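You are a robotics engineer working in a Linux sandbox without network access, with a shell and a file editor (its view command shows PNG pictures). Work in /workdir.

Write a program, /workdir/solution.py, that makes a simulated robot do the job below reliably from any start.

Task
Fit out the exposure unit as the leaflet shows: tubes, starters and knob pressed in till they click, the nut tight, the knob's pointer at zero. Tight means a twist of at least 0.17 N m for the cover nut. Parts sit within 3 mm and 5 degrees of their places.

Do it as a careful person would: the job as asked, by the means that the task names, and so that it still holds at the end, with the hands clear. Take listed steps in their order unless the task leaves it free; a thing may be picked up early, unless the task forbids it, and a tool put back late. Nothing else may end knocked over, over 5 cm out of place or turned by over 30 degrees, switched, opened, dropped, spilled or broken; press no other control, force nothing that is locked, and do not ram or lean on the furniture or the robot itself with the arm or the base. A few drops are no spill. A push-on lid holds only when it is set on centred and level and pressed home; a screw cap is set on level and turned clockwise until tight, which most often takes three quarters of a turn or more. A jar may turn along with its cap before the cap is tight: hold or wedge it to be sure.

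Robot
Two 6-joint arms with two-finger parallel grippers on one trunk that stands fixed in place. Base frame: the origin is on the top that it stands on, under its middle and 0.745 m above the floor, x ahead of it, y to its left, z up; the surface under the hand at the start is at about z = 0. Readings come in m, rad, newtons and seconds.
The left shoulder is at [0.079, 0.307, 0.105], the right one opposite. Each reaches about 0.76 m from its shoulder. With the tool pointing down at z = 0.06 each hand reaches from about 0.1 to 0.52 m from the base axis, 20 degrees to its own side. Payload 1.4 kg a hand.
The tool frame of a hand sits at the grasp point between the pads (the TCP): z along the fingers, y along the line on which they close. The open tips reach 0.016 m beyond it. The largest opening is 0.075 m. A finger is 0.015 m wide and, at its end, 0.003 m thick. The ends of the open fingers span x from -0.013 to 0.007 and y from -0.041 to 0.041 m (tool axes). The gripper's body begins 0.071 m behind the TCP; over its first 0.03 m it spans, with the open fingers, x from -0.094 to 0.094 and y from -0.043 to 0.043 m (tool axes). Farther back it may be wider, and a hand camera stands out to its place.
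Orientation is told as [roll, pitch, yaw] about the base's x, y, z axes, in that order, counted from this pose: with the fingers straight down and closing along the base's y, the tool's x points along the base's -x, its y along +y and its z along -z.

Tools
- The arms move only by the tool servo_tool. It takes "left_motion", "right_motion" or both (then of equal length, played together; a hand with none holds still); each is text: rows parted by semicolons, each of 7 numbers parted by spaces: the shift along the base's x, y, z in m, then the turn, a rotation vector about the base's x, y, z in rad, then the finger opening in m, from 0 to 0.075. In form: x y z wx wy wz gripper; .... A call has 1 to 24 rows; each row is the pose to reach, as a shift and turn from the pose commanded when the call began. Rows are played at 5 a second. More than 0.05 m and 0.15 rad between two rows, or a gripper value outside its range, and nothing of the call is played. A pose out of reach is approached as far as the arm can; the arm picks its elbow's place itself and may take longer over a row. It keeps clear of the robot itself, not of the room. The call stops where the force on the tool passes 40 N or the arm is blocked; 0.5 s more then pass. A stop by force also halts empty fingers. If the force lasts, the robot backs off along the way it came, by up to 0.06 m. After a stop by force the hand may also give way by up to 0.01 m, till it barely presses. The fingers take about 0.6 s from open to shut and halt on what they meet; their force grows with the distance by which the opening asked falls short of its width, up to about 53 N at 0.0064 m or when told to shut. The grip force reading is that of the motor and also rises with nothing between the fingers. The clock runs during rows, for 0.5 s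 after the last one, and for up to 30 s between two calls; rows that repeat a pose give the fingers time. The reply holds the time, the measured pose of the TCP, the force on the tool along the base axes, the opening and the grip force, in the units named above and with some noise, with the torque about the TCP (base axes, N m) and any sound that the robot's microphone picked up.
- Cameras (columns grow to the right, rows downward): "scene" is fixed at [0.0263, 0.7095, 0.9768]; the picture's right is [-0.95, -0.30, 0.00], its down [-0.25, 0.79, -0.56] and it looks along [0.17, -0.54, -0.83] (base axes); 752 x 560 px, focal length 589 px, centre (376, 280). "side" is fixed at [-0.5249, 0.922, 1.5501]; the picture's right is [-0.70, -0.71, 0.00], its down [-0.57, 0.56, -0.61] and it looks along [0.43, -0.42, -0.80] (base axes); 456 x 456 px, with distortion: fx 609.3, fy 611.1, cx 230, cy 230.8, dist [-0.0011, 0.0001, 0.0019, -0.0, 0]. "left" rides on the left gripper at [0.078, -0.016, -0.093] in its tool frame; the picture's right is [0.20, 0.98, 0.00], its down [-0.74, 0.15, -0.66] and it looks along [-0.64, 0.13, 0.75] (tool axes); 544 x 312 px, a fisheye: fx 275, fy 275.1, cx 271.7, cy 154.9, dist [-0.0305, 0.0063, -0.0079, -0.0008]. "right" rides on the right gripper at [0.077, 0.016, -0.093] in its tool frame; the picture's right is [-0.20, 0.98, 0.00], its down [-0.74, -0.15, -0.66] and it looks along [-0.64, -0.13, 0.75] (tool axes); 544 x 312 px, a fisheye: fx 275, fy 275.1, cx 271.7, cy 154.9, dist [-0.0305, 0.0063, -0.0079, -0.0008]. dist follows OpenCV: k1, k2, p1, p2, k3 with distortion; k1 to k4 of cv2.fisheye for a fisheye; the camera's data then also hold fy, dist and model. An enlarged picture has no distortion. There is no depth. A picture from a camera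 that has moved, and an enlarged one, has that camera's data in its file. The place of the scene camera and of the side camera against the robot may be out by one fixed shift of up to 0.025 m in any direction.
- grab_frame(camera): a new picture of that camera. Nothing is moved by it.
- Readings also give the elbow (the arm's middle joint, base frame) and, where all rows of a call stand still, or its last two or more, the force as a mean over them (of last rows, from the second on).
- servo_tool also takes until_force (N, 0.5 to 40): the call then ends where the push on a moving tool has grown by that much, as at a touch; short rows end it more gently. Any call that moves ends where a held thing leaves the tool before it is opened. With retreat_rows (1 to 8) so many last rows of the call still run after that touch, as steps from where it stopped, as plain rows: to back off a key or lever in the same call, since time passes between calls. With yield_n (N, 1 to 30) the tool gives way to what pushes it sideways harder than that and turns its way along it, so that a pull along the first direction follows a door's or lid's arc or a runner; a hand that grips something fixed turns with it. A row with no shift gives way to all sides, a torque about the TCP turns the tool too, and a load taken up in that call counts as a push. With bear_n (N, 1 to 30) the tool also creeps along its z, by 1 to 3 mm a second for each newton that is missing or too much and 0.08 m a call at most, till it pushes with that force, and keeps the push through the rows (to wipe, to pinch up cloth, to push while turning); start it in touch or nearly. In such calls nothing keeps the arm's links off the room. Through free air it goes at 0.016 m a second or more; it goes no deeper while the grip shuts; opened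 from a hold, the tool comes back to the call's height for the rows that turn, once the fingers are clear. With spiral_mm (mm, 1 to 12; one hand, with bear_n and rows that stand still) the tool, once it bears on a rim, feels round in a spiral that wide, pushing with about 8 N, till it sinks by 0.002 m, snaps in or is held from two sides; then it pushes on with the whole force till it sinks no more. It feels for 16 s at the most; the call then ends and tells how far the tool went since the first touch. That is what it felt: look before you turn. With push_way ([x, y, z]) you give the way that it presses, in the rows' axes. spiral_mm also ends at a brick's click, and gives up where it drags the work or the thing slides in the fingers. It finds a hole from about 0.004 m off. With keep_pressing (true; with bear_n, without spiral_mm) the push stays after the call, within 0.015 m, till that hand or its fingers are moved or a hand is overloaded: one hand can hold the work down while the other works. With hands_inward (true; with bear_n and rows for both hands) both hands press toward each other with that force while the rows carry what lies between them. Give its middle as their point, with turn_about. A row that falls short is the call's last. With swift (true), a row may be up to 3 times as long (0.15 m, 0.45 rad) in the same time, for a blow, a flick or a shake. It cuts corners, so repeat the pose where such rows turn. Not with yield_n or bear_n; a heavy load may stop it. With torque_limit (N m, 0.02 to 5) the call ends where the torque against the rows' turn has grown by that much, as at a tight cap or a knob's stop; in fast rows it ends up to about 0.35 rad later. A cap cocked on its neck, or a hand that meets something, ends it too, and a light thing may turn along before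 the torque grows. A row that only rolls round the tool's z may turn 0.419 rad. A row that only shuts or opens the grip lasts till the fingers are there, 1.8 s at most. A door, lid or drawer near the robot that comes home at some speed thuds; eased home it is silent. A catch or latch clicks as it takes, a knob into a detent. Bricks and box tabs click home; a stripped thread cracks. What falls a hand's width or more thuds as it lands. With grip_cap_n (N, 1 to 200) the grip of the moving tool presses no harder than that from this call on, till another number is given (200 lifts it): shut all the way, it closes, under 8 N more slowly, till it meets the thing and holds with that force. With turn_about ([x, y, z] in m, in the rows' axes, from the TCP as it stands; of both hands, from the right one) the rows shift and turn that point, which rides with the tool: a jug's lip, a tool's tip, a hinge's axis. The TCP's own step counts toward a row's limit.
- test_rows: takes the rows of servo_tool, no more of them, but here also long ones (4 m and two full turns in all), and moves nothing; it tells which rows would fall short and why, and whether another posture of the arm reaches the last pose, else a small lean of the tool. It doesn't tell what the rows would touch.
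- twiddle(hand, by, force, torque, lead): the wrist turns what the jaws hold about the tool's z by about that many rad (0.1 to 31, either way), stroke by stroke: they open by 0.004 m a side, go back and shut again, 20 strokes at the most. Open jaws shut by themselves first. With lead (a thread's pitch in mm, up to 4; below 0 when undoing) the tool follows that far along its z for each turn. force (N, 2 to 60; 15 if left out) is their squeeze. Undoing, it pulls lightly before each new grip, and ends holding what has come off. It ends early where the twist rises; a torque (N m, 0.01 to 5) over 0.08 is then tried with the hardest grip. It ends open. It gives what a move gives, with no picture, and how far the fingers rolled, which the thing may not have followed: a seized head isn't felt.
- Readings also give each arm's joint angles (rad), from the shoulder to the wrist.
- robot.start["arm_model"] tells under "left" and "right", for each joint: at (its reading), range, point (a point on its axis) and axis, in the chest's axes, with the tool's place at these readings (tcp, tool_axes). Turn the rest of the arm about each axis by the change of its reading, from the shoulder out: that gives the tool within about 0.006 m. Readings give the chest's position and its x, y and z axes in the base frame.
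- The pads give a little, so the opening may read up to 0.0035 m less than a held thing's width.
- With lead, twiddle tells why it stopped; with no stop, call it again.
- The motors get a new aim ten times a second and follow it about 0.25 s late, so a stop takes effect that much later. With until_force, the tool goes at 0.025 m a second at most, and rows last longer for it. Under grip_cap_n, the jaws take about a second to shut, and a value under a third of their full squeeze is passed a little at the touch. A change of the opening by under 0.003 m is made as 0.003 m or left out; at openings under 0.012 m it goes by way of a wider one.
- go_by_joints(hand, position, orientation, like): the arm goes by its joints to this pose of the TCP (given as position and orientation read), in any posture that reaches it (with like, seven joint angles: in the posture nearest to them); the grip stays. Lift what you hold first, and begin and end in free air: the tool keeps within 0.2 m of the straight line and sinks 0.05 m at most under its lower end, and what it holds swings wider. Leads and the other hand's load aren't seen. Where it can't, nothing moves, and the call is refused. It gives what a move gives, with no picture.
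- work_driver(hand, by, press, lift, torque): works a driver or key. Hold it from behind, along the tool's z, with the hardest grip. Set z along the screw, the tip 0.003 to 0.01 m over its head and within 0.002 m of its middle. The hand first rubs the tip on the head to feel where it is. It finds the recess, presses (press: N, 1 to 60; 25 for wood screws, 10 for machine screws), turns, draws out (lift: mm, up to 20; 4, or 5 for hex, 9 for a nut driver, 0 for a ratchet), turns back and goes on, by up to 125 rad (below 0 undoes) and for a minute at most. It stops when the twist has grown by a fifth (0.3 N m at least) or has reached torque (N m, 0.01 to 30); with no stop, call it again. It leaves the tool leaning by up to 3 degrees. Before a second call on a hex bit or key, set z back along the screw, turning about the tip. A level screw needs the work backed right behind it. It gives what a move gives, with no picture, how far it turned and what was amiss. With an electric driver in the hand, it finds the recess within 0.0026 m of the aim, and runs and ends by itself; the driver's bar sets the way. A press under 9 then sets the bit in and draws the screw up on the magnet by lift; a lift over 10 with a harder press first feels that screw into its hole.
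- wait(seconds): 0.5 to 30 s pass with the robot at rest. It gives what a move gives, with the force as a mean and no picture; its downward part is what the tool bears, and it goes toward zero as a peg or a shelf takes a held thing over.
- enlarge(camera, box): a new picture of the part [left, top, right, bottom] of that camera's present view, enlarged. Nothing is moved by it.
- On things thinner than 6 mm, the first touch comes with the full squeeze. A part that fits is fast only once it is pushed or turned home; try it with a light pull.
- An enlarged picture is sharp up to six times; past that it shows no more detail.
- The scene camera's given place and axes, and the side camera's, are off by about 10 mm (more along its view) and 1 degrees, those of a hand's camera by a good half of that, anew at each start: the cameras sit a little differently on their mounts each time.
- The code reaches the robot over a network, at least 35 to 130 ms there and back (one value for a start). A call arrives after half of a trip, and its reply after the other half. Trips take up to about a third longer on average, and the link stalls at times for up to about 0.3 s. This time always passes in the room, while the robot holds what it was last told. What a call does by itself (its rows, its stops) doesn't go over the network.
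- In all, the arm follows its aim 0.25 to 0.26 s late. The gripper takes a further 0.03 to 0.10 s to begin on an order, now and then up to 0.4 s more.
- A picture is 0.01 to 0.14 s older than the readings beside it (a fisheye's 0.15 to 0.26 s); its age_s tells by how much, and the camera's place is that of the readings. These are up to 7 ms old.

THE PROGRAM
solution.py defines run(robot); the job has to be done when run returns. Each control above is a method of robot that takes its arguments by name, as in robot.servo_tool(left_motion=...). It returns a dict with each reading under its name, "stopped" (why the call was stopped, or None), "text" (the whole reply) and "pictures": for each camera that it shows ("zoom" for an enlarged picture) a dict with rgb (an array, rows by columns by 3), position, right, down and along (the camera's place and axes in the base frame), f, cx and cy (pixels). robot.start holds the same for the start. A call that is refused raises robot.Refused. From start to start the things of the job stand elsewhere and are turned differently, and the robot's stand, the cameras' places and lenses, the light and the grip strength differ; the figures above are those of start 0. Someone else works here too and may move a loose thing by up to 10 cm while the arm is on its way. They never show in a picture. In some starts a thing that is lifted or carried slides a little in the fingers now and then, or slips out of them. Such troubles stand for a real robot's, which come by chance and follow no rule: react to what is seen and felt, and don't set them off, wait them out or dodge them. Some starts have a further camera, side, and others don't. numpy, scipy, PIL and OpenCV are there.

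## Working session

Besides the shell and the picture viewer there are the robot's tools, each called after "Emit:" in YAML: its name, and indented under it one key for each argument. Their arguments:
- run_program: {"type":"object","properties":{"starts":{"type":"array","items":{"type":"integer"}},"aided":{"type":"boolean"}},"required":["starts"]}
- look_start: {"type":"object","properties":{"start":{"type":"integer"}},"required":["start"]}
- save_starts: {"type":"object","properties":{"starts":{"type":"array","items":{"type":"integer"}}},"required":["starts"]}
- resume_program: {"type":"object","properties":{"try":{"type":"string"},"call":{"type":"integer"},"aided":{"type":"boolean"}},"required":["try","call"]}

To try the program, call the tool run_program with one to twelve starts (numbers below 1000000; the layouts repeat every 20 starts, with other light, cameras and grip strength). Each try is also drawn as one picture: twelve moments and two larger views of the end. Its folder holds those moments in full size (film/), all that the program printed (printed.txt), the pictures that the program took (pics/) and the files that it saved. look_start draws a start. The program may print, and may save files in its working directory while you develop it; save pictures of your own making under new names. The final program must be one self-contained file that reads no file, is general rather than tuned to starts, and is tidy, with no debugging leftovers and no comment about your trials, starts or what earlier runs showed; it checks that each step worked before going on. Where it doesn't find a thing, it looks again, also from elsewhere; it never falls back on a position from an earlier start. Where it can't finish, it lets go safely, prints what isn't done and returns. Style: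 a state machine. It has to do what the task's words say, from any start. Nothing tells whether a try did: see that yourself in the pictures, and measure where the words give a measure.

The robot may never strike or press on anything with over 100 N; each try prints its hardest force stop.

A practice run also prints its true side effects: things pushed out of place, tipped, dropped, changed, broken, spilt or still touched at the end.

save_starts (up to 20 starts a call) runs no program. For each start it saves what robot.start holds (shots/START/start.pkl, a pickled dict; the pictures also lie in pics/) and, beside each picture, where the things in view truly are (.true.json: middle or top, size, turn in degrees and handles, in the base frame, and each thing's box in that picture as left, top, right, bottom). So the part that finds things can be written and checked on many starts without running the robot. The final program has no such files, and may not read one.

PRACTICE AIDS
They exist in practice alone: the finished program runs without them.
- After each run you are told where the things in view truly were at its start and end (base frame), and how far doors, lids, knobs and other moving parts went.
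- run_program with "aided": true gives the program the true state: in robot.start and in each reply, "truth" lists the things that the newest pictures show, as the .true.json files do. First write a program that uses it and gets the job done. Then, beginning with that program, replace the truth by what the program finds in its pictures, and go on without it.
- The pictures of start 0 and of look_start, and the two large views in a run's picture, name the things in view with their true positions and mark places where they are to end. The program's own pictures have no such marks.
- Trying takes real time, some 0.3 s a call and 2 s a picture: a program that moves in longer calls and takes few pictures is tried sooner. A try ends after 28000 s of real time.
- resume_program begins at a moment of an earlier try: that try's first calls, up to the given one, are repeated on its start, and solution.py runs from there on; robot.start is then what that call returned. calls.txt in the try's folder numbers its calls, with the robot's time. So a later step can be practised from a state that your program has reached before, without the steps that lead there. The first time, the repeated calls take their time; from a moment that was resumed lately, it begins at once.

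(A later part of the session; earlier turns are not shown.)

```bash
cd /workdir; cat src/g_skills.py
```

```text
# ---------------------------------------------------------------- looking about

KNOWN = np.zeros((6, 6))
SIGHT = unit(np.array([0, -0.25, 1]))
ATTITUDES = combine(spins(24), np.array([pose(R=DOWN @ rot((a * DEG, b * DEG, 0))) for a in range(-30, 31, 15) for b in range(-30, 31, 15)]))
AROUND = np.r_[np.eye(3), -np.eye(3)]


class Part:
    """A part as far as it is known: its pose, the covariance of that, and its seat once it is in."""

    def __init__(self, kind, T, cov):
        self.kind, self.T, self.cov, self.seat = kind, T, cov, None


class Bench:
    """The two arms and the parts, and the skills to get about and to look."""

    def __init__(self, robot):
        self.robot, self.parts, self.heard = robot, [], []
        self.arms = [Arm(robot, name, self.heard) for name in ("left", "right")]

    def bodies(self, without=None):
        return [(UNIT, pose()), (TUBE_REST, pose()), *[(part.kind.shape, part.T) for part in self.parts if part is not without]]

    def other(self, arm):
        return self.arms[arm is self.arms[0]]

    def terrain(self, arm, without=None):
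        """What this arm has to keep clear of while the other one is parked."""
        other = self.other(arm)
        fixed = [(shape, pose()) for shape in (BOARD, LEAFLET, WALLS)] + [(STAND, arm.base)]
        pieces = [apply(T, P) for shape, T in fixed + self.bodies(without) for P in shape.pieces]
        limbs = (arm_points(other, other.parked)[:, None] + 0.045 * AROUND).reshape(-1, 3)
        return Terrain(pieces + [np.vstack([apply(other.tool_at(other.parked), hand_points(WIDE)[1]), limbs])])

    def travel(self, arm, goal):
        """Takes the arm to these joint angles, with the other one out of the way."""
        for mover, target in ((self.other(arm), self.other(arm).parked), (arm, goal)):
            if not np.abs(mover.links - target).max() < (0.003 if mover is arm else 0.1):
                for links in route(mover, self.terrain(mover, mover.held), target):
                    mover.go(links, 0.12 if mover.held else 0.18)

    def viewpoint(self, arm, target, distance, roll=None):
        """The cost and the joint angles of a pose from which the hand's camera has a free, steep view of the target."""
        tools = np.concatenate([ATTITUDES] * 3)
        reach = distance * np.repeat((1, 0.85, 1.25), len(ATTITUDES))
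        tools[:, :3, 3] = target - np.einsum("nij,nj->ni", tools[:, :3, :3], apply(arm.mount, reach[:, None] * SIGHT))
        terrain, links, eyes = self.terrain(arm), arm.links_for(tools), (tools @ arm.mount)[:, :3, 3]
        cost = rate(arm, terrain, tools, WIDE, 0) + 3 * np.abs(np.log(reach / distance)) - 5 * unit(eyes - target)[:, 2]
        cost += np.interp(terrain.clearance(apply_all(tools, hand_points(WIDE)[0][::9])), (0.02, 0.05), (2, 0), left=np.inf)
        cost += 0.1 * np.abs(links - arm.links).sum(1) + (0 if roll is None else 2 * np.abs(links[:, 5] - roll))
        for k in np.argsort(cost)[:60]:
            free = cast([(UNIT, pose())], eyes[k], unit(target - eyes[k])[None])[0][0] > reach[k] - 0.02
            if np.isfinite(cost[k]) and free:
                return cost[k], links[k]
        return np.inf, None

    def look_at(self, target, distance, arms=None, roll=None):
        """Points a hand's camera at the target; gives that arm, or None if neither can."""
        options = [(*self.viewpoint(arm, np.array(target), distance, roll), arm) for arm in arms or self.arms]
        _, links, arm = min(options, key=lambda option: option[0])
        if links is None:
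            return None
        self.travel(arm, links)
        self.open_wide(arm)
        return arm

    def open_wide(self, arm):
        """Gets the fingers out of the camera's view, if there is room."""
        if arm.opening < WIDE and self.terrain(arm).clearance(apply(arm.tool, hand_points(WIDE)[0])) > 0.007:
            arm.set_fingers(WIDE)

    def see(self, arm, view, shape, T, cov, others, carried=False, alike=0.55, support=0.45):
        """The pose of a shape that is expected at T, or None if the view does not show it there."""
        fit = locate(view, shape, T, arm.doubt(T, cov, carried), others)
        if fit.support < support or fit.points < 12 or likeness(view, shape, fit.T, others)[0] < alike:
            return None
        return arm.learn(view, T, cov, fit, carried)

    def see_fingers(self, arm):
        """Finds out how the camera sits on the hand."""
        view = arm.photo(apply(arm.tool, [(0, side * (arm.width / 2 + 0.012), z) for side in (-1, 1) for z in (-0.03, 0.025)]))
        view.cover = []
        return self.see(arm, view, hand_shape(arm.width, shown=2), arm.tool, KNOWN, [], carried=True, alike=0) is not None

    def see_unit(self, arm, view):
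        held = [(arm.held.kind.shape, arm.tool @ arm.grip)] if arm.held else []
        return self.see(arm, view, UNIT, pose(), KNOWN, self.bodies(arm.held)[1:] + held, alike=0) is not None

    def calibrate(self, arm):
        """Looks at the unit and the fingers from several sides."""
        seen = 0
        for roll, y in ((0, 0), (1.3, -0.08), (-1.3, -0.08), (0.6, 0.05), (-0.6, -0.04)):
            if seen < 3 and self.look_at((0, y, 0.03), 0.24, [arm], roll):
                seen += self.see_unit(arm, arm.photo())
                self.see_fingers(arm)
        if seen < 2:
            raise Trouble(f"the {arm.name} camera does not show the unit")

    def see_part(self, arm, part):
        view = arm.photo(apply(part.T, part.kind.shape.points * (1 + 0.012 / part.kind.radius)))
        T = self.see(arm, view, part.kind.shape, part.T, part.cov, self.bodies(part), support=0.33)
        if T is not None:
            part.T, part.cov = T, spread((0.0015, 0.0015, 0.0007), (1, 1, 2))
        return T is not None

    def see_held(self, arm, view):
        """Finds out how the part sits in the fingers: still as it was taken, or slid and swung between the pads."""
        kind, tool, others = arm.held.kind, arm.tool, self.bodies(arm.held)

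        def belief(T, slide, swing):
            about = lever(T[:3, 3] - apply(tool, 0.01 * EZ))
            return about @ spread((slide, 0.0003, slide), (1, swing, 1), tool[:3, :3]) @ about.T

        T = tool @ arm.taken
        cov = belief(T, 0.001, 1.5)
        fit = locate(view, kind.shape, T, arm.doubt(T, cov, True), others)
        if fit.support < 0.8:
            swings = np.linspace(-10, 10, 21) * min(0.0025 / kind.radius, 5 * DEG)
            poses = [tool @ pose(0.01 * EZ, rot(swing * EY)) @ pose(-0.01 * EZ) @ arm.taken for swing in swings]
            for _, start in search(view, kind.shape, poses, grid(0.014, 0.001, tool[:3, 0], tool[:3, 2]), 3, others, keep=3):
                wide = belief(start, 0.003, 4)
                slid = Fit([view], kind.shape, start, arm.doubt(start, wide, True), others, widths=(5, 3, 1.5, 1))
                if slid.support > max(fit.support + 0.08, 0.4) and likeness(view, kind.shape, slid.T, others)[0] > 0.55:
                    T, cov, fit, arm.taken = start, wide, slid, inv(tool) @ slid.T
        seen = fit.support > 0.25
        if seen:
            T = arm.learn(view, T, cov, fit, carried=True)
            arm.grip = inv(arm.tool) @ T
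        return seen

    def see_pointer(self, arm, knob):
        """The angle by which the seated knob's pointer is off zero."""
        if self.see_unit(arm, arm.photo()) and self.see_part(arm, knob):
            T, view = pose(knob.T[:3, 3], yaw=yaw_of(knob.T)), arm.photo(apply(knob.T, 0.025 * AROUND))
            fit = Fit([view], Shape([POINTER]), T, spread((0.001, 0.001, 0.0001), (0.1, 0.1, 8)),
                      [(Shape(rounds=[KNOB_BODY]), T)], widths=(5, 3, 1.5, 1), spacing=3)
            if fit.support > 0.5:
                return yaw_of(fit.T)
        raise Trouble("the knob's pointer does not show")

    def missing(self):
        return [kind for kind in KINDS if sum(part.kind is kind for part in self.parts) < len(kind.seats)]

    def known(self, kind, place, within=0.016):
        return any(norm(place - part.T[:len(place), 3]) < within for part in self.parts if part.kind is kind)

    def note(self, arm, kind, fit):
        """Adds a part that was found, unless it is known already."""
        T, cov = settled(kind, fit.T, arm.lens.T[:3, 3], self.terrain(arm))
        fresh = on_table(T[:3, 3]) and not self.known(kind, T[:3, 3], 0.014)
        if fresh:
            self.parts.append(Part(kind, T, cov))
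        return fresh

    def scan(self, arm, levels):
        """Looks for the missing parts from where the arm is; gives the places that deserve a closer look."""
        view, leads = arm.photo(), []
        furniture = [(LEAFLET, pose()), (STAND, arm.base)]
        for kind in reversed(self.missing()):
            for level in levels if kind.mark is None else ():
                while kind in self.missing():
                    view.blank_out(furniture + self.bodies()[2:] + self.bodies()[:1] * (level == 0))
                    fit = find_large(view, kind, level, self.bodies())
                    if fit is None or not self.note(arm, kind, fit):
                        break
            view.blank_out(furniture + self.bodies()[2:])
            for uv in spots(view, kind.mark, 2.5e-5, 1.5e-3)[:6] if kind.mark else ():
                ray, eye = view.rays(uv), view.T[:3, 3]
                level = max(eye[2] + ray[2] * cast([*self.bodies(), (BOARD, pose())], eye, ray[None])[0][0], TABLE)
                place = view.on_level(uv, level + 0.014)
                if kind in self.missing() and on_table(place) and not self.known(kind, place):
                    near = norm(place - eye) < 0.42
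                    fit = near and find_small(arm.photo(place + 0.036 * AROUND), kind, place, level, self.bodies())
                    if fit:
                        self.note(arm, kind, fit)
                    else:
                        leads.append((kind, place[:2]))
        return leads


# ---------------------------------------------------------------- handling

TIGHT = 0.33  # N m as read; the wrist's friction makes up about 0.06 of it


class Hands(Bench):
    """The skills to take parts and to fit them."""

    def grasp(self, part, move, trusting):
        """Comes down on the part, aiming by eye on the way, and shuts the fingers on it."""
        arm, kind = move.arm, part.kind

        def tool(height):
            return raised(kind.nearest(part.T, move.start) @ move.grip, height)

        self.travel(arm, arm.links_for(tool(0.05)))
        self.open_wide(arm)
        for height in (0.02, 0.0):
            if not self.see_part(arm, part) and not trusting:
                raise Trouble(f"the {kind.name} is not where it was")
            if height:
                arm.set_fingers(move.width + SPARE)
            arm.slide(tool(height))
        arm.home_in(tool(0), apply(tool(0), EZ * 0.01), np.array([0.0013, 0.0013, 0.001, 0.03, 0.03, 0.03]))
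        off = gap(inv(tool(0)) @ arm.tool, pose()) * (1, 0, 1, 0, 1, 0)
        self.pinch(arm, kind, move.width)
        arm.held, arm.grip = part, inv(move.grip @ pose(off[:3], rot(off[3:])))
        arm.taken = arm.grip

    @staticmethod
    def pinch(arm, kind, width, squeeze=200):
        arm.set_fingers(0, squeeze)
        if not -0.004 < arm.width - width < 0.003:
            raise Trouble(f"the fingers missed the {kind.name}")

    def check_hold(self, arm, move, points=np.zeros((0, 3))):
        """Makes sure that the part is still held, and how; the picture takes in the points as well."""
        kind = arm.held.kind
        view = arm.photo(np.vstack([apply(arm.tool @ arm.grip, kind.shape.points * (1 + 0.008 / kind.radius)), points]))
        if len(points):
            self.see_unit(arm, view)
        if arm.width < move.width - 0.004 or not self.see_held(arm, view) and kind.weight < 1:
            raise Trouble(f"the {kind.name} has slipped in the fingers")

    def let_go(self, arm):
        """Opens the hand and lifts it clear."""
        part, arm.held = arm.held, None
        if part:
            part.T, part.cov = arm.tool @ arm.grip, spread((0.003, 0.003, 0.002), 4)
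        arm.bear()
        arm.relax()
        arm.set_fingers(min(arm.width + SPARE, WIDE) if arm.opening == 0 else arm.opening)
        arm.go(lifted(arm, arm.links, 0.045), 0.06)

    def put_down(self, arm, T):
        part, kind = arm.held, arm.held.kind
        self.travel(arm, arm.links_for(raised(T, 0.03) @ inv(arm.grip)))
        self.see_held(arm, arm.photo(apply(arm.tool @ arm.grip, kind.shape.points * 1.4)))
        T = kind.nearest(T, arm.tool @ arm.grip)
        arm.slide(raised(T, 0.006) @ inv(arm.grip))
        arm.grope([raised(T, -0.002) @ inv(arm.grip)])
        self.let_go(arm)
        R = turn_onto(T[:3, 2], EZ) @ T[:3, :3] if T[2, 2] > 0.8 else T[:3, :3]
        part.T = kind.resting(R, *part.T[:2, 3], apply(T, kind.shape.points)[:, 2].min())
        part.cov = spread((0.004, 0.004, 0.0007), (1, 1, 4))

    def put_away(self, arm, origin):
        """Puts the held part back where it came from, or else on free ground, or else straight down."""
        kind, terrain = arm.held.kind, self.terrain(arm, arm.held)
        sites, cost = rest_sites(terrain, kind, 3000)
        sites, cost = combine(np.array([origin, *sites]), kind.turns), np.repeat([-5, *cost], len(kind.turns))
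        cost = cost + rate(arm, terrain, sites @ inv(arm.grip), arm.width + SPARE, 0.03)
        cost += 4 * norm(sites[:, :3, 3] - arm.tool[:3, 3], axis=1)
        arm.bear()
        try:
            if np.isfinite(cost.min()):
                return self.put_down(arm, sites[cost.argmin()])
        except Trouble as trouble:
            print(f"Setback: {trouble}.")
        if arm.held and arm.width > 0.002:
            below = np.vstack([apply(arm.grip, kind.cloud), *hand_points(arm.width)])
            arm.go(lifted(arm, arm.links, -max(terrain.headroom(apply(arm.tool, below), [0])[0], 0)), 0.04)
        self.let_go(arm)

    def offset(self, arm, seat):
        """How far the held part is from its seat."""
        now = arm.tool @ arm.grip
        return gap(now, arm.held.kind.nearest(seat, now))

    def past_rims(self, arm, seat):
        """The poses by which one side of the held part dips past each rim and slides to the wall, and the other follows."""
        kind, poses = arm.held.kind, []
        extent = np.abs(kind.shape.points @ seat[:3, :3].T).max(0)
        for height, axes, dip, leeway in kind.guides:
            side = axes * np.where(apply(arm.tool, arm.grip[:3, 3]) > arm.tool[:3, 3], 1, -1)
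            tilt = np.cross(EZ, side * dip / extent)
            steps = [(height + dip * axes.sum() + 0.003, -leeway, tilt), (height, -leeway, tilt), (height, leeway + 0.002, tilt),
                     (max(height - dip, kind.drop), leeway + 0.002, 0 * tilt)]
            poses += [moved(seat, z * EZ + shift * side, turn) for z, shift, turn in steps]
        return poses

    def into_round(self, arm, seat, whim):
        """The poses by which the held part, leaning, hooks the rim of a round fit, slides till that centres it, and rights itself."""
        kind, terrain, options = arm.held.kind, self.terrain(arm, arm.held), []
        foot = pose(kind.shape.lo[2] * EZ)
        for way, most in itertools.product(spins(12)[:, :3, 0], (12 * DEG, 7 * DEG, 0)):
            lean = min(most, 0.005 / (kind.shape.points @ seat[:3, :3].T @ way).max())
            tilt, onward = lean * np.cross(EZ, way), way if kind.peg else -way
            before, past = (-0.003, 0.006) if kind.peg else (-0.0024, 0.011)
            steps = [(0.005, before, tilt), (-0.003, before, tilt), (-0.0035, past, tilt), (-0.0045, 0.6 * past, 0 * tilt),
                     (-0.007, 0.001, 0 * tilt)]
            poses = np.array([moved(seat @ foot, (kind.entry + z) * EZ + shift * onward, turn) for z, shift, turn in steps]) @ inv(foot)
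            cost = rate(arm, terrain, poses[:3] @ inv(arm.grip), arm.width, 0).max()
            options.append((min(cost, 50) - 25 * lean + whim * CHANCE.random(), list(poses)))
        return min(options, key=lambda option: option[0])[1]

    def insert(self, move, whim):
        """Lowers the held part into its seat; gives the height at which it came to rest."""
        arm, kind = move.arm, move.arm.held.kind
        seat = raised(move.end, -kind.drop)
        corners = (apply(seat, kind.shape.points)[::7, None] + 0.025 * AROUND).reshape(-1, 3)
        self.travel(arm, arm.links_for(raised(seat, kind.lift) @ inv(arm.grip)))
        self.see_unit(arm, arm.photo())
        self.check_hold(arm, move, corners)
        seat = kind.nearest(seat, arm.tool @ arm.grip)
        poses = self.past_rims(arm, seat) if kind.guides else self.into_round(arm, seat, whim)
        arm.slide(poses[0] @ inv(arm.grip))
        self.check_hold(arm, move, corners)
        if not kind.guides:
            turn = 0.0008 / max(kind.radius, 0.02)
            tolerance = np.array([0.001, 0.001, 0.002, 2 * turn, 2 * turn, 0.1 if kind.round else turn])
            arm.home_in(poses[0] @ inv(arm.grip), apply(poses[0], kind.shape.lo[2] * EZ), tolerance)
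        arm.grope([T @ inv(arm.grip) for T in [*poses[1:], raised(seat, kind.drop - 0.0015)]])
        if kind.home < self.offset(arm, seat)[2] < kind.entry - 0.003:
            self.jiggle(arm, seat)
        for each in self.arms:
            each.allow_for_drift()
        return self.offset(arm, seat)[2]

    def jiggle(self, arm, seat):
        """Works a part that hangs on an edge round in a small circle."""
        kind = arm.held.kind
        turn = min(0.002 / kind.radius, 2 * DEG)
        ring = [moved(seat, (0.003 * np.cos(a), 0.003 * np.sin(a), kind.drop), turn * np.sin(2.5 * a) * EZ) for a in np.linspace(0, 4 * np.pi, 17)]
        arm.grope([T @ inv(arm.grip) for T in [*ring, raised(seat, kind.drop - 0.0015)]])

    def clicked(self):
        """Whether a catch has been heard to take, and not to let go again."""
        catches = [sound for sound in self.heard if sound in ("snap", "click", "pop")]
        return bool(catches) and catches[-1] != "pop"

    def press_home(self, arm):
        """Presses the held part down until it clicks, and a little more."""
        for force in (12, 18, 23, 28, 32):
            done = self.clicked()
            arm.push(force)
            if done:
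                break
        arm.push(0)

    def turning_arc(self, part, seat):
        """The arm and its tool poses, five degrees apart, for the best clockwise stroke round a part in its seat."""
        options, round_about = [], combine(seat[None], spins(72)[::-1])
        for arm in self.arms:
            terrain = self.terrain(arm, part)
            for tilt in TILTS[2:-2]:
                tools = round_about @ grips([0.004 * EZ], EY, -EZ, [tilt], 0.006)[0]
                cost = rate(arm, terrain, tools, part.kind.widths[0] + SPARE, 0.02)
                for first, count in itertools.product(range(72), (7, 13, 19, 25, 31)):
                    k = (first + np.arange(count)) % 72
                    options.append((cost[k].max() + cost[k].mean() + abs(tilt) / 16 + 60 / count, arm, tools[k]))
        cost, arm, tools = min(options, key=lambda option: option[0])
        if not np.isfinite(cost):
            raise Trouble(f"no way was found to turn the {part.kind.name}")
        return arm, tools

    def come_round(self, arm, part, tool):
        """Brings the open fingers down on either side of a seated round part."""
        self.travel(arm, arm.links_for(raised(tool, 0.03)))
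        arm.set_fingers(part.kind.widths[0] + SPARE)
        self.see_unit(arm, arm.photo())
        arm.slide(tool)
        arm.home_in(tool, apply(tool, EZ * 0.01), np.array([0.0015, 0.0015, 0.002, 0.03, 0.03, 0.05]))

    def run_down(self, arm, tools):
        """One stroke on the nut with a light grip, and the way back; tells whether the nut has begun to bite."""
        self.pinch(arm, NUT, NUT.widths[0], squeeze=20)
        arm.follow(arm.links_for(raised(tools[1:], -0.002)), free=False)
        bites = arm.twist > 0.15
        arm.set_fingers(NUT.widths[0] + SPARE, 20)
        arm.follow(arm.links_for(tools[::-1]))
        return bites

    def pull_tight(self, arm, tools):
        """Turns the nut step by step with the hardest grip; tells whether the twist has shown it to be tight."""
        self.pinch(arm, NUT, NUT.widths[0])
        links, twists = arm.links_for(tools), [0.0]
        for before, after in zip(links, links[1:]):
            arm.follow([after], free=False, start=before)
            twists.append(arm.twist)
            if min(twists[-2:]) > TIGHT:
                return True
        arm.set_fingers(NUT.widths[0] + SPARE)
        arm.follow(links[::-1])
        return False
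```

```bash
cd /workdir; cat src/h_job.py; cat src/devtail.py; cat ck.py
```

```text
# ---------------------------------------------------------------- the job

SWEEP = [(-0.13, -0.27), (-0.11, -0.47), (0.12, -0.41), (0.05, -0.23), (-0.11, 0.33), (0.13, 0.38), (-0.18, 0.0)]
WIDER = [(x, y) for y in np.arange(-0.55, 0.56, 0.22) for x in (-0.25, -0.04, 0.15)]


class Job(Hands):
    """The state machine. Each state is a method that gives the next one."""

    def __init__(self, robot):
        super().__init__(robot)
        self.part = self.move = self.arm = self.lost = None
        self.setbacks, self.rounds, self.ready = [], 0, False

    def run(self, state):
        while state:
            try:
                state = state()
            except (Trouble, self.robot.Refused) as trouble:
                print(f"Setback: {trouble}.")
                self.setbacks.append(self.next_kind())
                state = self.recover if self.setbacks.count(self.next_kind()) < 14 else None
        undone = [f"{kind.name} ({len(self.free_seats(kind))})" for kind in KINDS if self.free_seats(kind)]
        print("Not fitted: " + ", ".join(undone) if undone else "The exposure unit is fitted out.")

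    def next_kind(self):
        return next((kind for kind in KINDS if self.free_seats(kind)), None)

    def free_seats(self, kind):
        return [seat for seat in kind.seats if not any(part.seat is seat for part in self.parts)]

    def set_up(self):
        """Finds the unit, and from it how the arms and their cameras truly stand."""
        for arm in self.arms:
            arm.go(arm.parked)
            self.see_fingers(arm)
        for y in (0.15, -0.1, 0.4):
            for arm in self.arms:
                arm.base = pose((-0.35, -y, TABLE))
            arm = self.look_at((0, 0, 0.03), 0.27)
            fit = arm and find_unit(arm.photo())
            if fit:
                for each in self.arms:
                    each.base = inv(pose(fit.T[:3, 3] * (1, 1, 0), yaw=yaw_of(fit.T))) @ each.base
                self.calibrate(arm)
                self.calibrate(self.other(arm))
                self.ready = True
                return self.survey
        raise Trouble("the unit was not found")

    def survey(self):
        """Looks for the missing parts: where one was lost or where parts are laid out, then at what caught the eye,
        then all over the table."""
        lost, visited = self.lost, []
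        wanted = [self.next_kind()] if self.rounds else KINDS
        agenda = [(0, None, place) for place in ([lost.T[:2, 3]] if lost else SWEEP)] + [(2, None, place) for place in WIDER]
        while agenda and any(kind in wanted for kind in self.missing()):
            fellows = [lost] if lost else [part for part in self.parts if part.kind in self.missing()]
            anchor = np.mean([part.T[:2, 3] for part in fellows or self.parts[:1]] or [(0, 0)], axis=0)
            agenda.sort(key=lambda entry: entry[0] + (entry[0] == 2) * norm(entry[2] - anchor))
            _, kind, place = agenda.pop(0)
            again = sum(norm(np.subtract(place, earlier)) < 0.04 for earlier in visited)
            if kind and (again > 1 or kind not in self.missing() or self.known(kind, place)):
                continue
            visited.append(place)
            arm = self.look_at((*place, 0.01), 0.25 if kind else 0.3, roll=CHANCE.uniform(-1.5, 1.5) if again or self.setbacks else None)
            if arm:
                levels = (0, 0.025, 0.05) if lost and norm(place) < 0.25 else (0,)
                agenda += [(1, *lead) for lead in self.scan(arm, levels)]
        return self.choose

    def choose(self):
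        """Takes up the next step of the leaflet, with the part of its kind that is easiest to fit."""
        kind, plans, self.part = self.next_kind(), [], None
        self.rounds += 1
        if kind is None or self.rounds > 70:
            return self.finish
        loose = [part for part in self.parts if part.kind is kind and part.seat is None]
        inside = [part for part in loose if np.all(np.abs(part.T[:2, 3]) < UNIT.hi[:2])]
        for part in sorted(inside or loose, key=lambda part: -part.T[2, 2]):
            seats = [seat for seat in self.free_seats(kind) if kind.lies_in(part.T, seat)] or self.free_seats(kind)
            terrains = [self.terrain(arm, part) for arm in self.arms]
            move = Move(self.arms, terrains, kind, kind.tidy(part.T), seats, min(self.setbacks.count(kind), 2))
            plans.append((move.cost, move, part))
            if move.cost < 4:
                break
        if not plans:
            raise Trouble(f"no {kind.name} was found")
        cost, self.move, self.part = min(plans, key=lambda plan: plan[0])
        self.arm = self.move.arm
        if kind is NUT and NUT.lies_in(self.part.T, NUT.seats[0]):
            return self.tighten
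        if not np.isfinite(cost):
            raise Trouble(f"no way was found to grip the {kind.name}")
        return self.fetch

    def fetch(self):
        part, move = self.part, self.move
        self.grasp(part, move, trusting=bool(self.lost) and norm(part.T[:3, 3] - self.lost.T[:3, 3]) < 0.008)
        if move.seat is not None and part.kind.clicks and part.kind.lies_in(part.T, move.seat):
            return self.press
        self.heard.clear()
        self.arm.bear()
        self.arm.slide(raised(self.arm.tool, 0.04))
        self.check_hold(self.arm, move)
        return self.shift if move.seat is None else self.seat

    def shift(self):
        """Puts the part where it can be gripped better."""
        self.put_down(self.arm, self.move.end)
        return self.choose

    def seat(self):
        kind = self.part.kind
        for attempt in range(2 if kind is TUBE else 4):
            height = self.insert(self.move, 3 * attempt)
            if height < kind.home:
                return self.press if kind.clicks else self.release
            self.arm.relax()
            self.arm.slide(raised(self.arm.tool, kind.lift - height), 0.04)
        raise Trouble(f"the {kind.name} does not go in")

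    def press(self):
        self.press_home(self.arm)
        if not self.clicked():
            raise Trouble(f"the {self.part.kind.name} did not click")
        return self.release

    def release(self):
        kind = self.part.kind
        self.let_go(self.arm)
        if kind.clicks and not self.clicked():
            raise Trouble(f"the {kind.name} has come out of its catch")
        return {NUT: self.tighten, KNOB: self.dial}.get(kind, self.check)

    def tighten(self):
        """Screws the nut down stroke by stroke until it is tight."""
        self.arm, tools = self.turning_arc(self.part, NUT.seats[0])
        self.come_round(self.arm, self.part, tools[0])
        for _ in range(10 * 72 // (len(tools) - 1)):
            if self.run_down(self.arm, tools) and self.pull_tight(self.arm, tools):
                self.let_go(self.arm)
                return self.check
        raise Trouble("the nut does not get tight")

    def dial(self):
        """Turns the knob until its pointer is at zero."""
        arm, knob, seat = self.arm, self.part, KNOB.seats[0]
        for _ in range(8):
            angle = self.see_pointer(arm, knob)
            if abs(angle) < 2 * DEG:
                return self.check
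            arm, tools = self.turning_arc(knob, seat)
            self.arm, tool, turn = arm, tools[len(tools) // 2], np.clip(-1.1 * angle, -0.04 * len(tools), 0.04 * len(tools))
            self.come_round(arm, knob, tool)
            self.pinch(arm, KNOB, KNOB.widths[0], squeeze=20)
            about = pose(seat[:3, 3])
            turns = [about @ pose(yaw=a) @ inv(about) @ arm.tool for a in np.linspace(0, turn, 2 + int(abs(turn) / 0.08))[1:]]
            arm.follow(arm.links_for(np.array(turns)), free=False)
            self.let_go(arm)
            knob.T = knob.T @ pose(yaw=turn)
        raise Trouble("the knob's pointer does not come to zero")

    def check(self):
        """Makes sure by eye that the part sits in its seat, if need be from other sides."""
        part, kind = self.part, self.part.kind
        seat = NUT.seats[0] if kind is NUT else self.move.seat
        for attempt in range(3):
            if attempt:
                self.look_at(seat[:3, 3], 0.2 + kind.radius / 2, [self.arm], roll=1.5 - attempt)
            part.T, part.cov = kind.nearest(seat, part.T), spread(0.003, 3)
            if self.see_unit(self.arm, self.arm.photo()) and self.see_part(self.arm, part):
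                off = gap(part.T, kind.nearest(seat, part.T))
                if norm(off[:2]) < 0.003 and abs(off[2]) < 0.004 and norm(off[3:6 - (kind is KNOB)]) < 4 * DEG:
                    part.T, part.seat, self.lost = kind.nearest(seat, part.T), seat, None
                    return self.choose
        raise Trouble(f"the {kind.name} does not sit in its place")

    def recover(self):
        """Frees the hands, and looks anew for the part that gave trouble."""
        arm = self.arm
        if arm and arm.held and arm.width > 0.002 and not self.clicked():
            self.put_away(arm, self.move.start)
        elif arm and arm.opening < WIDE:
            self.let_go(arm)
        if self.setbacks.count(self.next_kind()) > 9:
            return self.finish
        if self.part in self.parts and self.part.seat is None:
            self.parts.remove(self.part)
            self.lost = self.part
        return self.survey if self.ready else self.set_up

    def finish(self):
        for arm in self.arms:
            self.travel(arm, arm.parked)


def run(robot):
    job = Job(robot)
    job.run(job.set_up)


# ======================= dev only
import pickle, time, traceback
from PIL import Image
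np.set_printoptions(precision=4, suppress=True, linewidth=200)
LOG = open('log.txt', 'w'); STATE = dict(n=0, k=0, truth=None, t=0)
def log(*a): print('[%d]' % STATE['n'], *a, file=LOG, flush=True)
def mm(v): return '(' + ' '.join('%.1f' % (x * 1000) for x in np.ravel(v)) + ')'
def e6(v): return mm(v[:3]) + '(' + ' '.join('%.1f' % (x / DEG) for x in v[3:]) + ')'
NAMES = {'reflector': REFLECTOR, 'ultraviolet tube': TUBE, 'lamp starter': STARTER, 'timer cover': COVER, 'cover nut': NUT, 'timer knob': KNOB, 'framed pane': PANE}
class Spy:
    def __init__(s, robot): s.robot = robot; s.start = robot.start; s.Refused = robot.Refused
    def __getattr__(s, name):
        def f(**kw):
            STATE['n'] += 1
            try: r = getattr(s.robot, name)(**kw)
            except s.robot.Refused as e: log('REFUSED', name, e); raise
            if r.get('truth'): STATE['truth'] = r['truth']
            STATE['t'] = r.get('t', STATE['t'])
            extra = [l for l in r['text'].split('\n') if l.strip() and not l.startswith(('t:', 'left_', 'right_', 'chest', 'left joints', 'right joints', 'stops so far'))]
            if name not in ('enlarge', 'grab_frame') and (extra or r['stopped']): log('  TEXT', name, {k: v for k, v in kw.items() if 'motion' not in k}, r['stopped'], extra)
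            return r
        return f
def overlay(view, bodies, others=()):
    im = view.rgb.copy()
    for sh, T, col in bodies:
        o = Outline(view, sh, T, others, 4)
        for u, v in view.project(apply(T, o.P)): cv2.circle(im, (int(round(u)), int(round(v))), 0, col, -1)
    return im
_locate = locate
def locate(view, shape, T, cov, others=(), **kw):
    t0 = time.process_time(); fit = _locate(view, shape, T, cov, others, **kw)
    name = 'unit' if shape is UNIT else next((k.name.replace(' ', '') for k in KINDS if k.shape is shape), 'hand')
    STATE['k'] += 1; tag = 'f%04d_%03d_%s' % (STATE['n'], STATE['k'], name)
    log('  fit', tag, 'sup %.2f n %d' % (fit.support, fit.points), 'moved', e6(gap(fit.T, T)), 'pri', mm(np.sqrt(np.diag(cov))[:3]), 'post', mm(np.sqrt(np.diag(fit.cov))[:3]))
    Image.fromarray(overlay(view, [(shape, fit.T, (255, 0, 255))], others)).save(tag + '.jpg', quality=88)
    return fit
_home = Arm.home_in
def home_in(self, T, point, tol, **kw):
    n0 = STATE['n']; e0 = lever(point - T[:3, 3]) @ gap(T, self.tool); w = _home(self, T, point, tol, **kw)
    log('  home', self.name, e6(e0), '->', e6(lever(point - T[:3, 3]) @ gap(T, self.tool)), 'in', STATE['n'] - n0); return w
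Arm.home_in = home_in
_slide = Arm.slide
def slide(self, T, *a, **kw):
    d = gap(T, self.tool); r = _slide(self, T, *a, **kw); log('  slide', self.name, e6(d), 'left', e6(gap(T, self.tool)), 'F', self.force); return r
Arm.slide = slide
_fingers = Arm.set_fingers
def set_fingers(self, *a, **kw):
    T = self.tool; r = _fingers(self, *a, **kw); log('  fingers', self.name, a, 'width %.4f' % self.width, r[self.name + '_grip_force'], 'moved', e6(gap(self.tool, T))); return r
Arm.set_fingers = set_fingers
TRACE = []
_call = Arm.call
def call(self, control, **kw):
    e = dict(n=STATE['n'] + 1, name=self.name, control=control, kw=kw, aim0=self.aim.copy(), brace0=self.brace.copy(), q0=self.q.copy(), load=self.load.copy(), held=self.held and self.held.kind.name)
    r = _call(self, control, **kw); e.update(q=self.q.copy(), force=self.force, stopped=r['stopped'], text=r['text']); TRACE.append(e); return r
Arm.call = call
def true_parts(things, U):
    out = []
    for t in things:
        k = NAMES.get(t['name'])
        if not k: continue
        c = np.array(t['centre']) - U; y = np.radians(t['yaw'])
        if k is TUBE: R = rot(EZ * y) @ LYING
        elif k in (STARTER, NUT) and t['tilt'] > 45: R = rot(EZ * (y - np.pi / 2)) @ LYING
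        else: R = rot(EZ * (y + np.pi / 2))
        out.append(Part(k, pose(c, R), spread((0.003, 0.003, 0.0007), (1, 1, 4))))
    return out
def nearest_truth(part, T, U):
    c = [t for t in STATE['truth'] or [] if NAMES.get(t['name']) is part.kind]
    if not c: return 'no truth'
    t = min(c, key=lambda t: norm(np.array(t['centre']) - U - T[:3, 3]))
    return 'truth-est %s yaw %s tilt %s' % (mm(np.array(t['centre']) - U - T[:3, 3]), t['yaw'], t['tilt'])

def traced(cls, name, after=None):
    f = getattr(cls, name)
    def g(self, *a, **kw):
        r = f(self, *a, **kw)
        after(self, r, *a, **kw); return r
    setattr(cls, name, g)
def truth_all(): return STATE['truth'] or []
def tru(self, part, T=None):
    if 'U' not in STATE: return ''
    u = [t for t in truth_all() if t['name'] == 'exposure unit']
    if u: STATE['U'] = np.array(u[0]['centre']) * (1, 1, 0) + (0, 0, 0.009)
    return nearest_truth(part, part.T if T is None else T, STATE['U']) + (' uyaw %s' % u[0]['yaw'] if u and u[0]['yaw'] != -90 else '')
def held_off(a):
    j = STATE['job']
    if not (a.held and j.move and j.move.seat is not None): return ''
    return e6(j.offset(a, raised(j.move.end, -a.held.kind.drop)))
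traced(Arm, 'grope', lambda a, r, *_: log('  GROPE', held_off(a), 'F', a.force))
traced(Arm, 'push', lambda a, r, f: log('  PUSH', f, held_off(a), 'F', a.force))
traced(Hands, 'check_hold', lambda j, r, a, *_: log('  HOLD', held_off(a), 'grip', e6(gap(inv(j.move.grip @ a.grip), pose())), tru(j, a.held, a.tool @ a.grip)))
traced(Bench, 'note', lambda j, r, a, k, fit: r and log(' NOTE', k.name, mm(j.parts[-1].T[:3, 3]), 'up %.2f' % j.parts[-1].T[2, 2], 'sup %.2f' % fit.support, tru(j, j.parts[-1])))
traced(Bench, 'look_at', lambda j, r, t, *a, **k: log(' LOOK', mm(t), r and r.name))
traced(Hands, 'run_down', lambda j, r, a, t: log('  STROKE', r, len(t), [x for x in TWISTS[-4:]]))
traced(Hands, 'pull_tight', lambda j, r, a, t: log('  PULL', r, TWISTS[-12:]))
traced(Bench, 'see_pointer', lambda j, r, a, k: log('  POINTER %.1f' % (r / DEG), tru(j, k)))
TWISTS = []
traced(Arm, 'follow', lambda a, r, *_, **k: TWISTS.append(a.twist))
def state_log(name):
    f = getattr(Job, name)
    def g(self):
        STATE['job'] = self; m = self.move
        log('STATE', name, 't %.0f cpu %.0f' % (STATE['t'], time.process_time()), *([self.part.kind.name, m.arm.name, 'cost %.1f' % m.cost, mm(m.start[:3, 3]), '->', mm(m.end[:3, 3]), 'grip', mm(m.grip[:3, 3]), 'z', (m.end @ m.grip)[:3, 2]] if name == 'fetch' else []))
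        if name in ('choose', 'tighten', 'seat', 'check', 'dial', 'finish'): save_ck(self, name)
        try: r = f(self)
        except Exception as e:
            log('TROUBLE', repr(e))
            if not isinstance(e, (Trouble, self.robot.Refused)): log(traceback.format_exc())
            raise
        finally:
            if name == 'check': log(' RESULT', self.part.kind.name, tru(self, self.part))
        return r
    setattr(Job, name, g)
for _n in ('set_up', 'survey', 'choose', 'fetch', 'shift', 'seat', 'press', 'tighten', 'dial', 'release', 'check', 'recover', 'finish'): state_log(_n)
SHARED = {('kind', i): k for i, k in enumerate(KINDS)}
SHARED.update({('seat', i, j): x for i, k in enumerate(KINDS) for j, x in enumerate(k.seats)})
IDS = {id(v): k for k, v in SHARED.items()}
def save_ck(job, name):
    class P(pickle.Pickler):
        def persistent_id(s, o):
            if isinstance(o, Spy): return ('robot',)
            if isinstance(o, type) and o.__name__ in ('Arm', 'Part', 'Move', 'View', 'Linkage', 'Job'): return ('cls', o.__name__)
            return IDS.get(id(o))
    for a in job.arms: a.lens.rgb = a.lens.channels = a.lens.open = None
    with open('ck_%04d_%s.pkl' % (STATE['n'], name), 'wb') as f: P(f).dump((job, name, {k: STATE[k] for k in ('n', 'k', 'U', 't') if k in STATE}))
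def load_ck(path, robot):
    class U(pickle.Unpickler):
        def persistent_load(s, k): return robot if k == ('robot',) else globals()[k[1]] if k[0] == 'cls' else SHARED[k]
    return U(open(path, 'rb')).load()
RESUME = None
def run(robot):
    import resource, glob
    spy = Spy(robot)
    if RESUME:
        t = robot.start['t']; job = None
        for path in RESUME:
            j, name, st = load_ck(path, spy)
            if job is None or abs(st['t'] - t) < abs(STATE['t'] - t): job, first = j, name; STATE.update(st)
        log('RESUMED', first, STATE['t'], t); job.run(getattr(job, first))
    else:
        th = robot.start.get('truth')
        if th: STATE['U'] = np.array([t for t in th if t['name'] == 'exposure unit'][0]['centre']) * (1, 1, 0) + (0, 0, 0.009)
        job = Job(spy); job.run(job.set_up)
    pickle.dump(TRACE, open('trace.pkl', 'wb'))
    print('calls', STATE['n'], 't %.0f cpu %.0f mem %d' % (STATE['t'], time.process_time(), resource.getrusage(0).ru_maxrss / 1000))
# offline: load a checkpoint with the present sources
import pickle, sys, glob, json, time, os
exec(''.join(open(f).read()+'\n\n' for f in sorted(glob.glob('/workdir/src/[a-z]_*.py'))))
from PIL import Image
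np.set_printoptions(precision=4, suppress=True, linewidth=200)
SHARED = {('kind', i): k for i, k in enumerate(KINDS)}
SHARED.update({('seat', i, j): x for i, k in enumerate(KINDS) for j, x in enumerate(k.seats)})
def load_ck(path, robot=None):
    class U(pickle.Unpickler):
        def persistent_load(s, k): return robot if k == ('robot',) else globals()[k[1]] if k[0] == 'cls' else SHARED[k]
    return U(open(path, 'rb')).load()
def pic(f):
    d=json.load(open(f[:-4]+'.json')); d['rgb']=np.array(Image.open(f).convert('RGB')); return View(d)
def overlay(view, bodies, others=(), r=0):
    im = view.rgb.copy()
    for sh, T, col in bodies:
        o = Outline(view, sh, T, others, 4)
        for u, v in view.project(apply(T, o.P)): cv2.circle(im, (int(round(u)), int(round(v))), r, col, -1)
    return im
def view_at(run, n, job):
    """the grab_frame picture of call n with the calibration of job"""
    calls=[l.split() for l in open(f'{run}/calls.txt') if l[0].isdigit()]
    k=sum(c[3]=='grab_frame' for c in calls[:n]); assert calls[n-1][3]=='grab_frame', calls[n-1]
    files=sorted([f for f in glob.glob(f'{run}/pics/*.png') if f.endswith(('left.png','right.png')) and not os.path.basename(f).startswith('000')],key=lambda f:int(os.path.basename(f).split('_')[0]))
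    f=files[k-1]; a=job.arms[f.endswith('right.png')]
    tr=[e for e in pickle.load(open(f'{run}/trace.pkl','rb')) if e['name']==a.name]
    e=[e for e in tr if e['n']<n][-1]; nx=[e for e in tr if e['n']>n]
    a.q=e['q']; a.aim=nx[0]['aim0'] if nx else a.q.copy(); a.load=e['load']; a.width=float(re.search(a.name+r'_grip_width: (\S+)',e['text']).group(1))
    v=pic(f); v.T=a.lens.T=a.tool@a.mount; v.cover=[(hand_shape(a.width,slack=0.001),a.tool)]
    return a,v
```

```bash
cd /workdir; ls runs | tail -12; for s in 4 6 7; do echo == $s; grep -n "TROUBLE" runs/013_start$s/log.txt; done; grep -h "PULL\|POINTER" runs/013_*/log.txt | cut -c1-200
```

```text
011_start0
011_start1
011_start2
011_start3
012_start3
013_start12
013_start15
013_start19
013_start4
013_start5
013_start6
013_start7
== 4
81:[115] TROUBLE Trouble('the left arm has no free way')
506:[536] TROUBLE Trouble('the fingers missed the timer cover')
== 6
75:[121] TROUBLE Trouble('something is under the right hand')
200:[248] TROUBLE Trouble('no way was found to grip the tube')
542:[578] TROUBLE Trouble('no way was found to grip the nut')
== 7
56:[80] TROUBLE Trouble('the reflector is not where it was')
481:[486] TROUBLE Trouble('the timer cover does not go in')
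532:[537] TROUBLE Trouble('no way was found to grip the nut')
589:[597] TROUBLE Trouble('something is under the left hand')
[721]   PULL True [0.06, -0.06, 0.07, -0.08, 0.05, -0.03, 0.03, -0.07, 0.16, -0.03, 0.41, 0.47]
[792]   POINTER 0.2 truth-est (0.8 -0.3 -0.5) yaw -90.0 tilt 0
[717]   PULL True [0.07, -0.03, 0.06, -0.04, 0.11, 0.0, 0.15, -0.04, 0.19, -0.04, 0.42, 0.56]
[752]   POINTER 0.3 truth-est (-0.2 -0.2 -0.2) yaw -90.0 tilt 0
[739]   PULL True [0.08, -0.05, 0.06, 0.03, 0.01, 0.03, 0.26, -0.04, -0.02, 0.27, 0.36, 0.48]
[777]   POINTER 0.2 truth-est (-0.1 -0.1 -0.2) yaw -90.0 tilt 0
```

```bash
cd /workdir; for s in 4 6 7 12 19; do echo == $s; grep "STATE" runs/013_start$s/log.txt | awk '{printf "%s%s ", $3, ($3=="fetch"? "(" $8 "," $9 ")" : "")} END {print ""}'; done
```

```text
== 4
set_up survey choose fetch(reflector,right) shift choose fetch(reflector,left) shift recover survey choose fetch(reflector,right) shift choose fetch(reflector,left) seat release check choose fetch(tube,left) seat press release check choose fetch(tube,left) seat press release check choose fetch(tube,left) seat press release check choose fetch(tube,left) seat press release check choose fetch(starter,right) shift choose fetch(starter,right) seat press release check choose fetch(starter,right) shift choose fetch(starter,right) seat press release check choose fetch(starter,right) shift choose fetch(starter,right) seat press release check choose fetch(starter,right) shift choose fetch(starter,right) seat press release check choose fetch(timer,cover) recover survey choose fetch(timer,cover) seat release check choose fetch(nut,left) seat release tighten check choose fetch(knob,right) seat press release dial check choose fetch(pane,left) seat release check choose finish 
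== 6
set_up survey choose fetch(reflector,right) shift recover survey choose fetch(reflector,right) shift choose fetch(reflector,left) seat release check choose fetch(tube,left) seat press release check choose fetch(tube,left) seat press release check choose recover survey choose fetch(tube,left) seat press release check choose fetch(tube,left) seat press release check choose fetch(starter,right) shift choose fetch(starter,left) seat press release check choose fetch(starter,right) shift choose fetch(starter,right) seat press release check choose fetch(starter,right) shift choose fetch(starter,left) seat press release check choose fetch(starter,right) shift choose fetch(starter,right) shift choose fetch(starter,left) seat press release check choose fetch(timer,cover) seat release check choose recover survey choose fetch(nut,left) seat release tighten check choose fetch(knob,left) seat press release dial check choose fetch(pane,left) seat release check choose finish 
== 7
set_up survey choose fetch(reflector,right) recover survey choose fetch(reflector,right) seat release check choose fetch(tube,left) seat press release check choose fetch(tube,left) seat press release check choose fetch(tube,left) seat press release check choose fetch(tube,left) seat press release check choose fetch(starter,right) seat press release check choose fetch(starter,right) shift choose fetch(starter,right) seat press release check choose fetch(starter,right) shift choose fetch(starter,right) seat press release check choose fetch(starter,right) shift choose fetch(starter,right) seat press release check choose fetch(timer,cover) seat recover survey choose fetch(timer,cover) seat release check choose recover survey choose fetch(nut,left) seat recover survey choose fetch(nut,right) seat release tighten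 check choose fetch(knob,right) seat press release dial check choose fetch(pane,left) seat release check choose finish 
== 12
set_up survey choose fetch(reflector,right) seat release check choose fetch(tube,left) seat press release check choose fetch(tube,left) seat press release check choose fetch(tube,left) seat press release check choose fetch(tube,left) seat press release check choose fetch(starter,right) seat press release check choose fetch(starter,right) shift choose fetch(starter,right) seat press release check choose fetch(starter,right) shift choose fetch(starter,right) shift choose fetch(starter,right) seat press release check choose fetch(starter,right) shift choose fetch(starter,right) shift choose fetch(starter,right) seat press release check choose fetch(timer,cover) seat release check choose fetch(nut,right) seat release tighten recover survey choose recover survey choose recover survey choose recover survey choose recover survey choose recover survey choose recover survey choose recover survey choose recover survey choose recover finish 
== 19
set_up survey choose fetch(reflector,right) shift choose fetch(reflector,left) seat release check choose fetch(tube,left) seat press release recover survey choose fetch(tube,left) seat recover survey choose fetch(tube,left) seat recover survey choose fetch(tube,left) seat recover survey choose fetch(tube,left) seat recover survey choose fetch(tube,left) seat recover survey choose fetch(tube,left) seat recover survey choose fetch(tube,left) seat recover survey choose recover survey choose fetch(tube,left) seat recover finish 
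```

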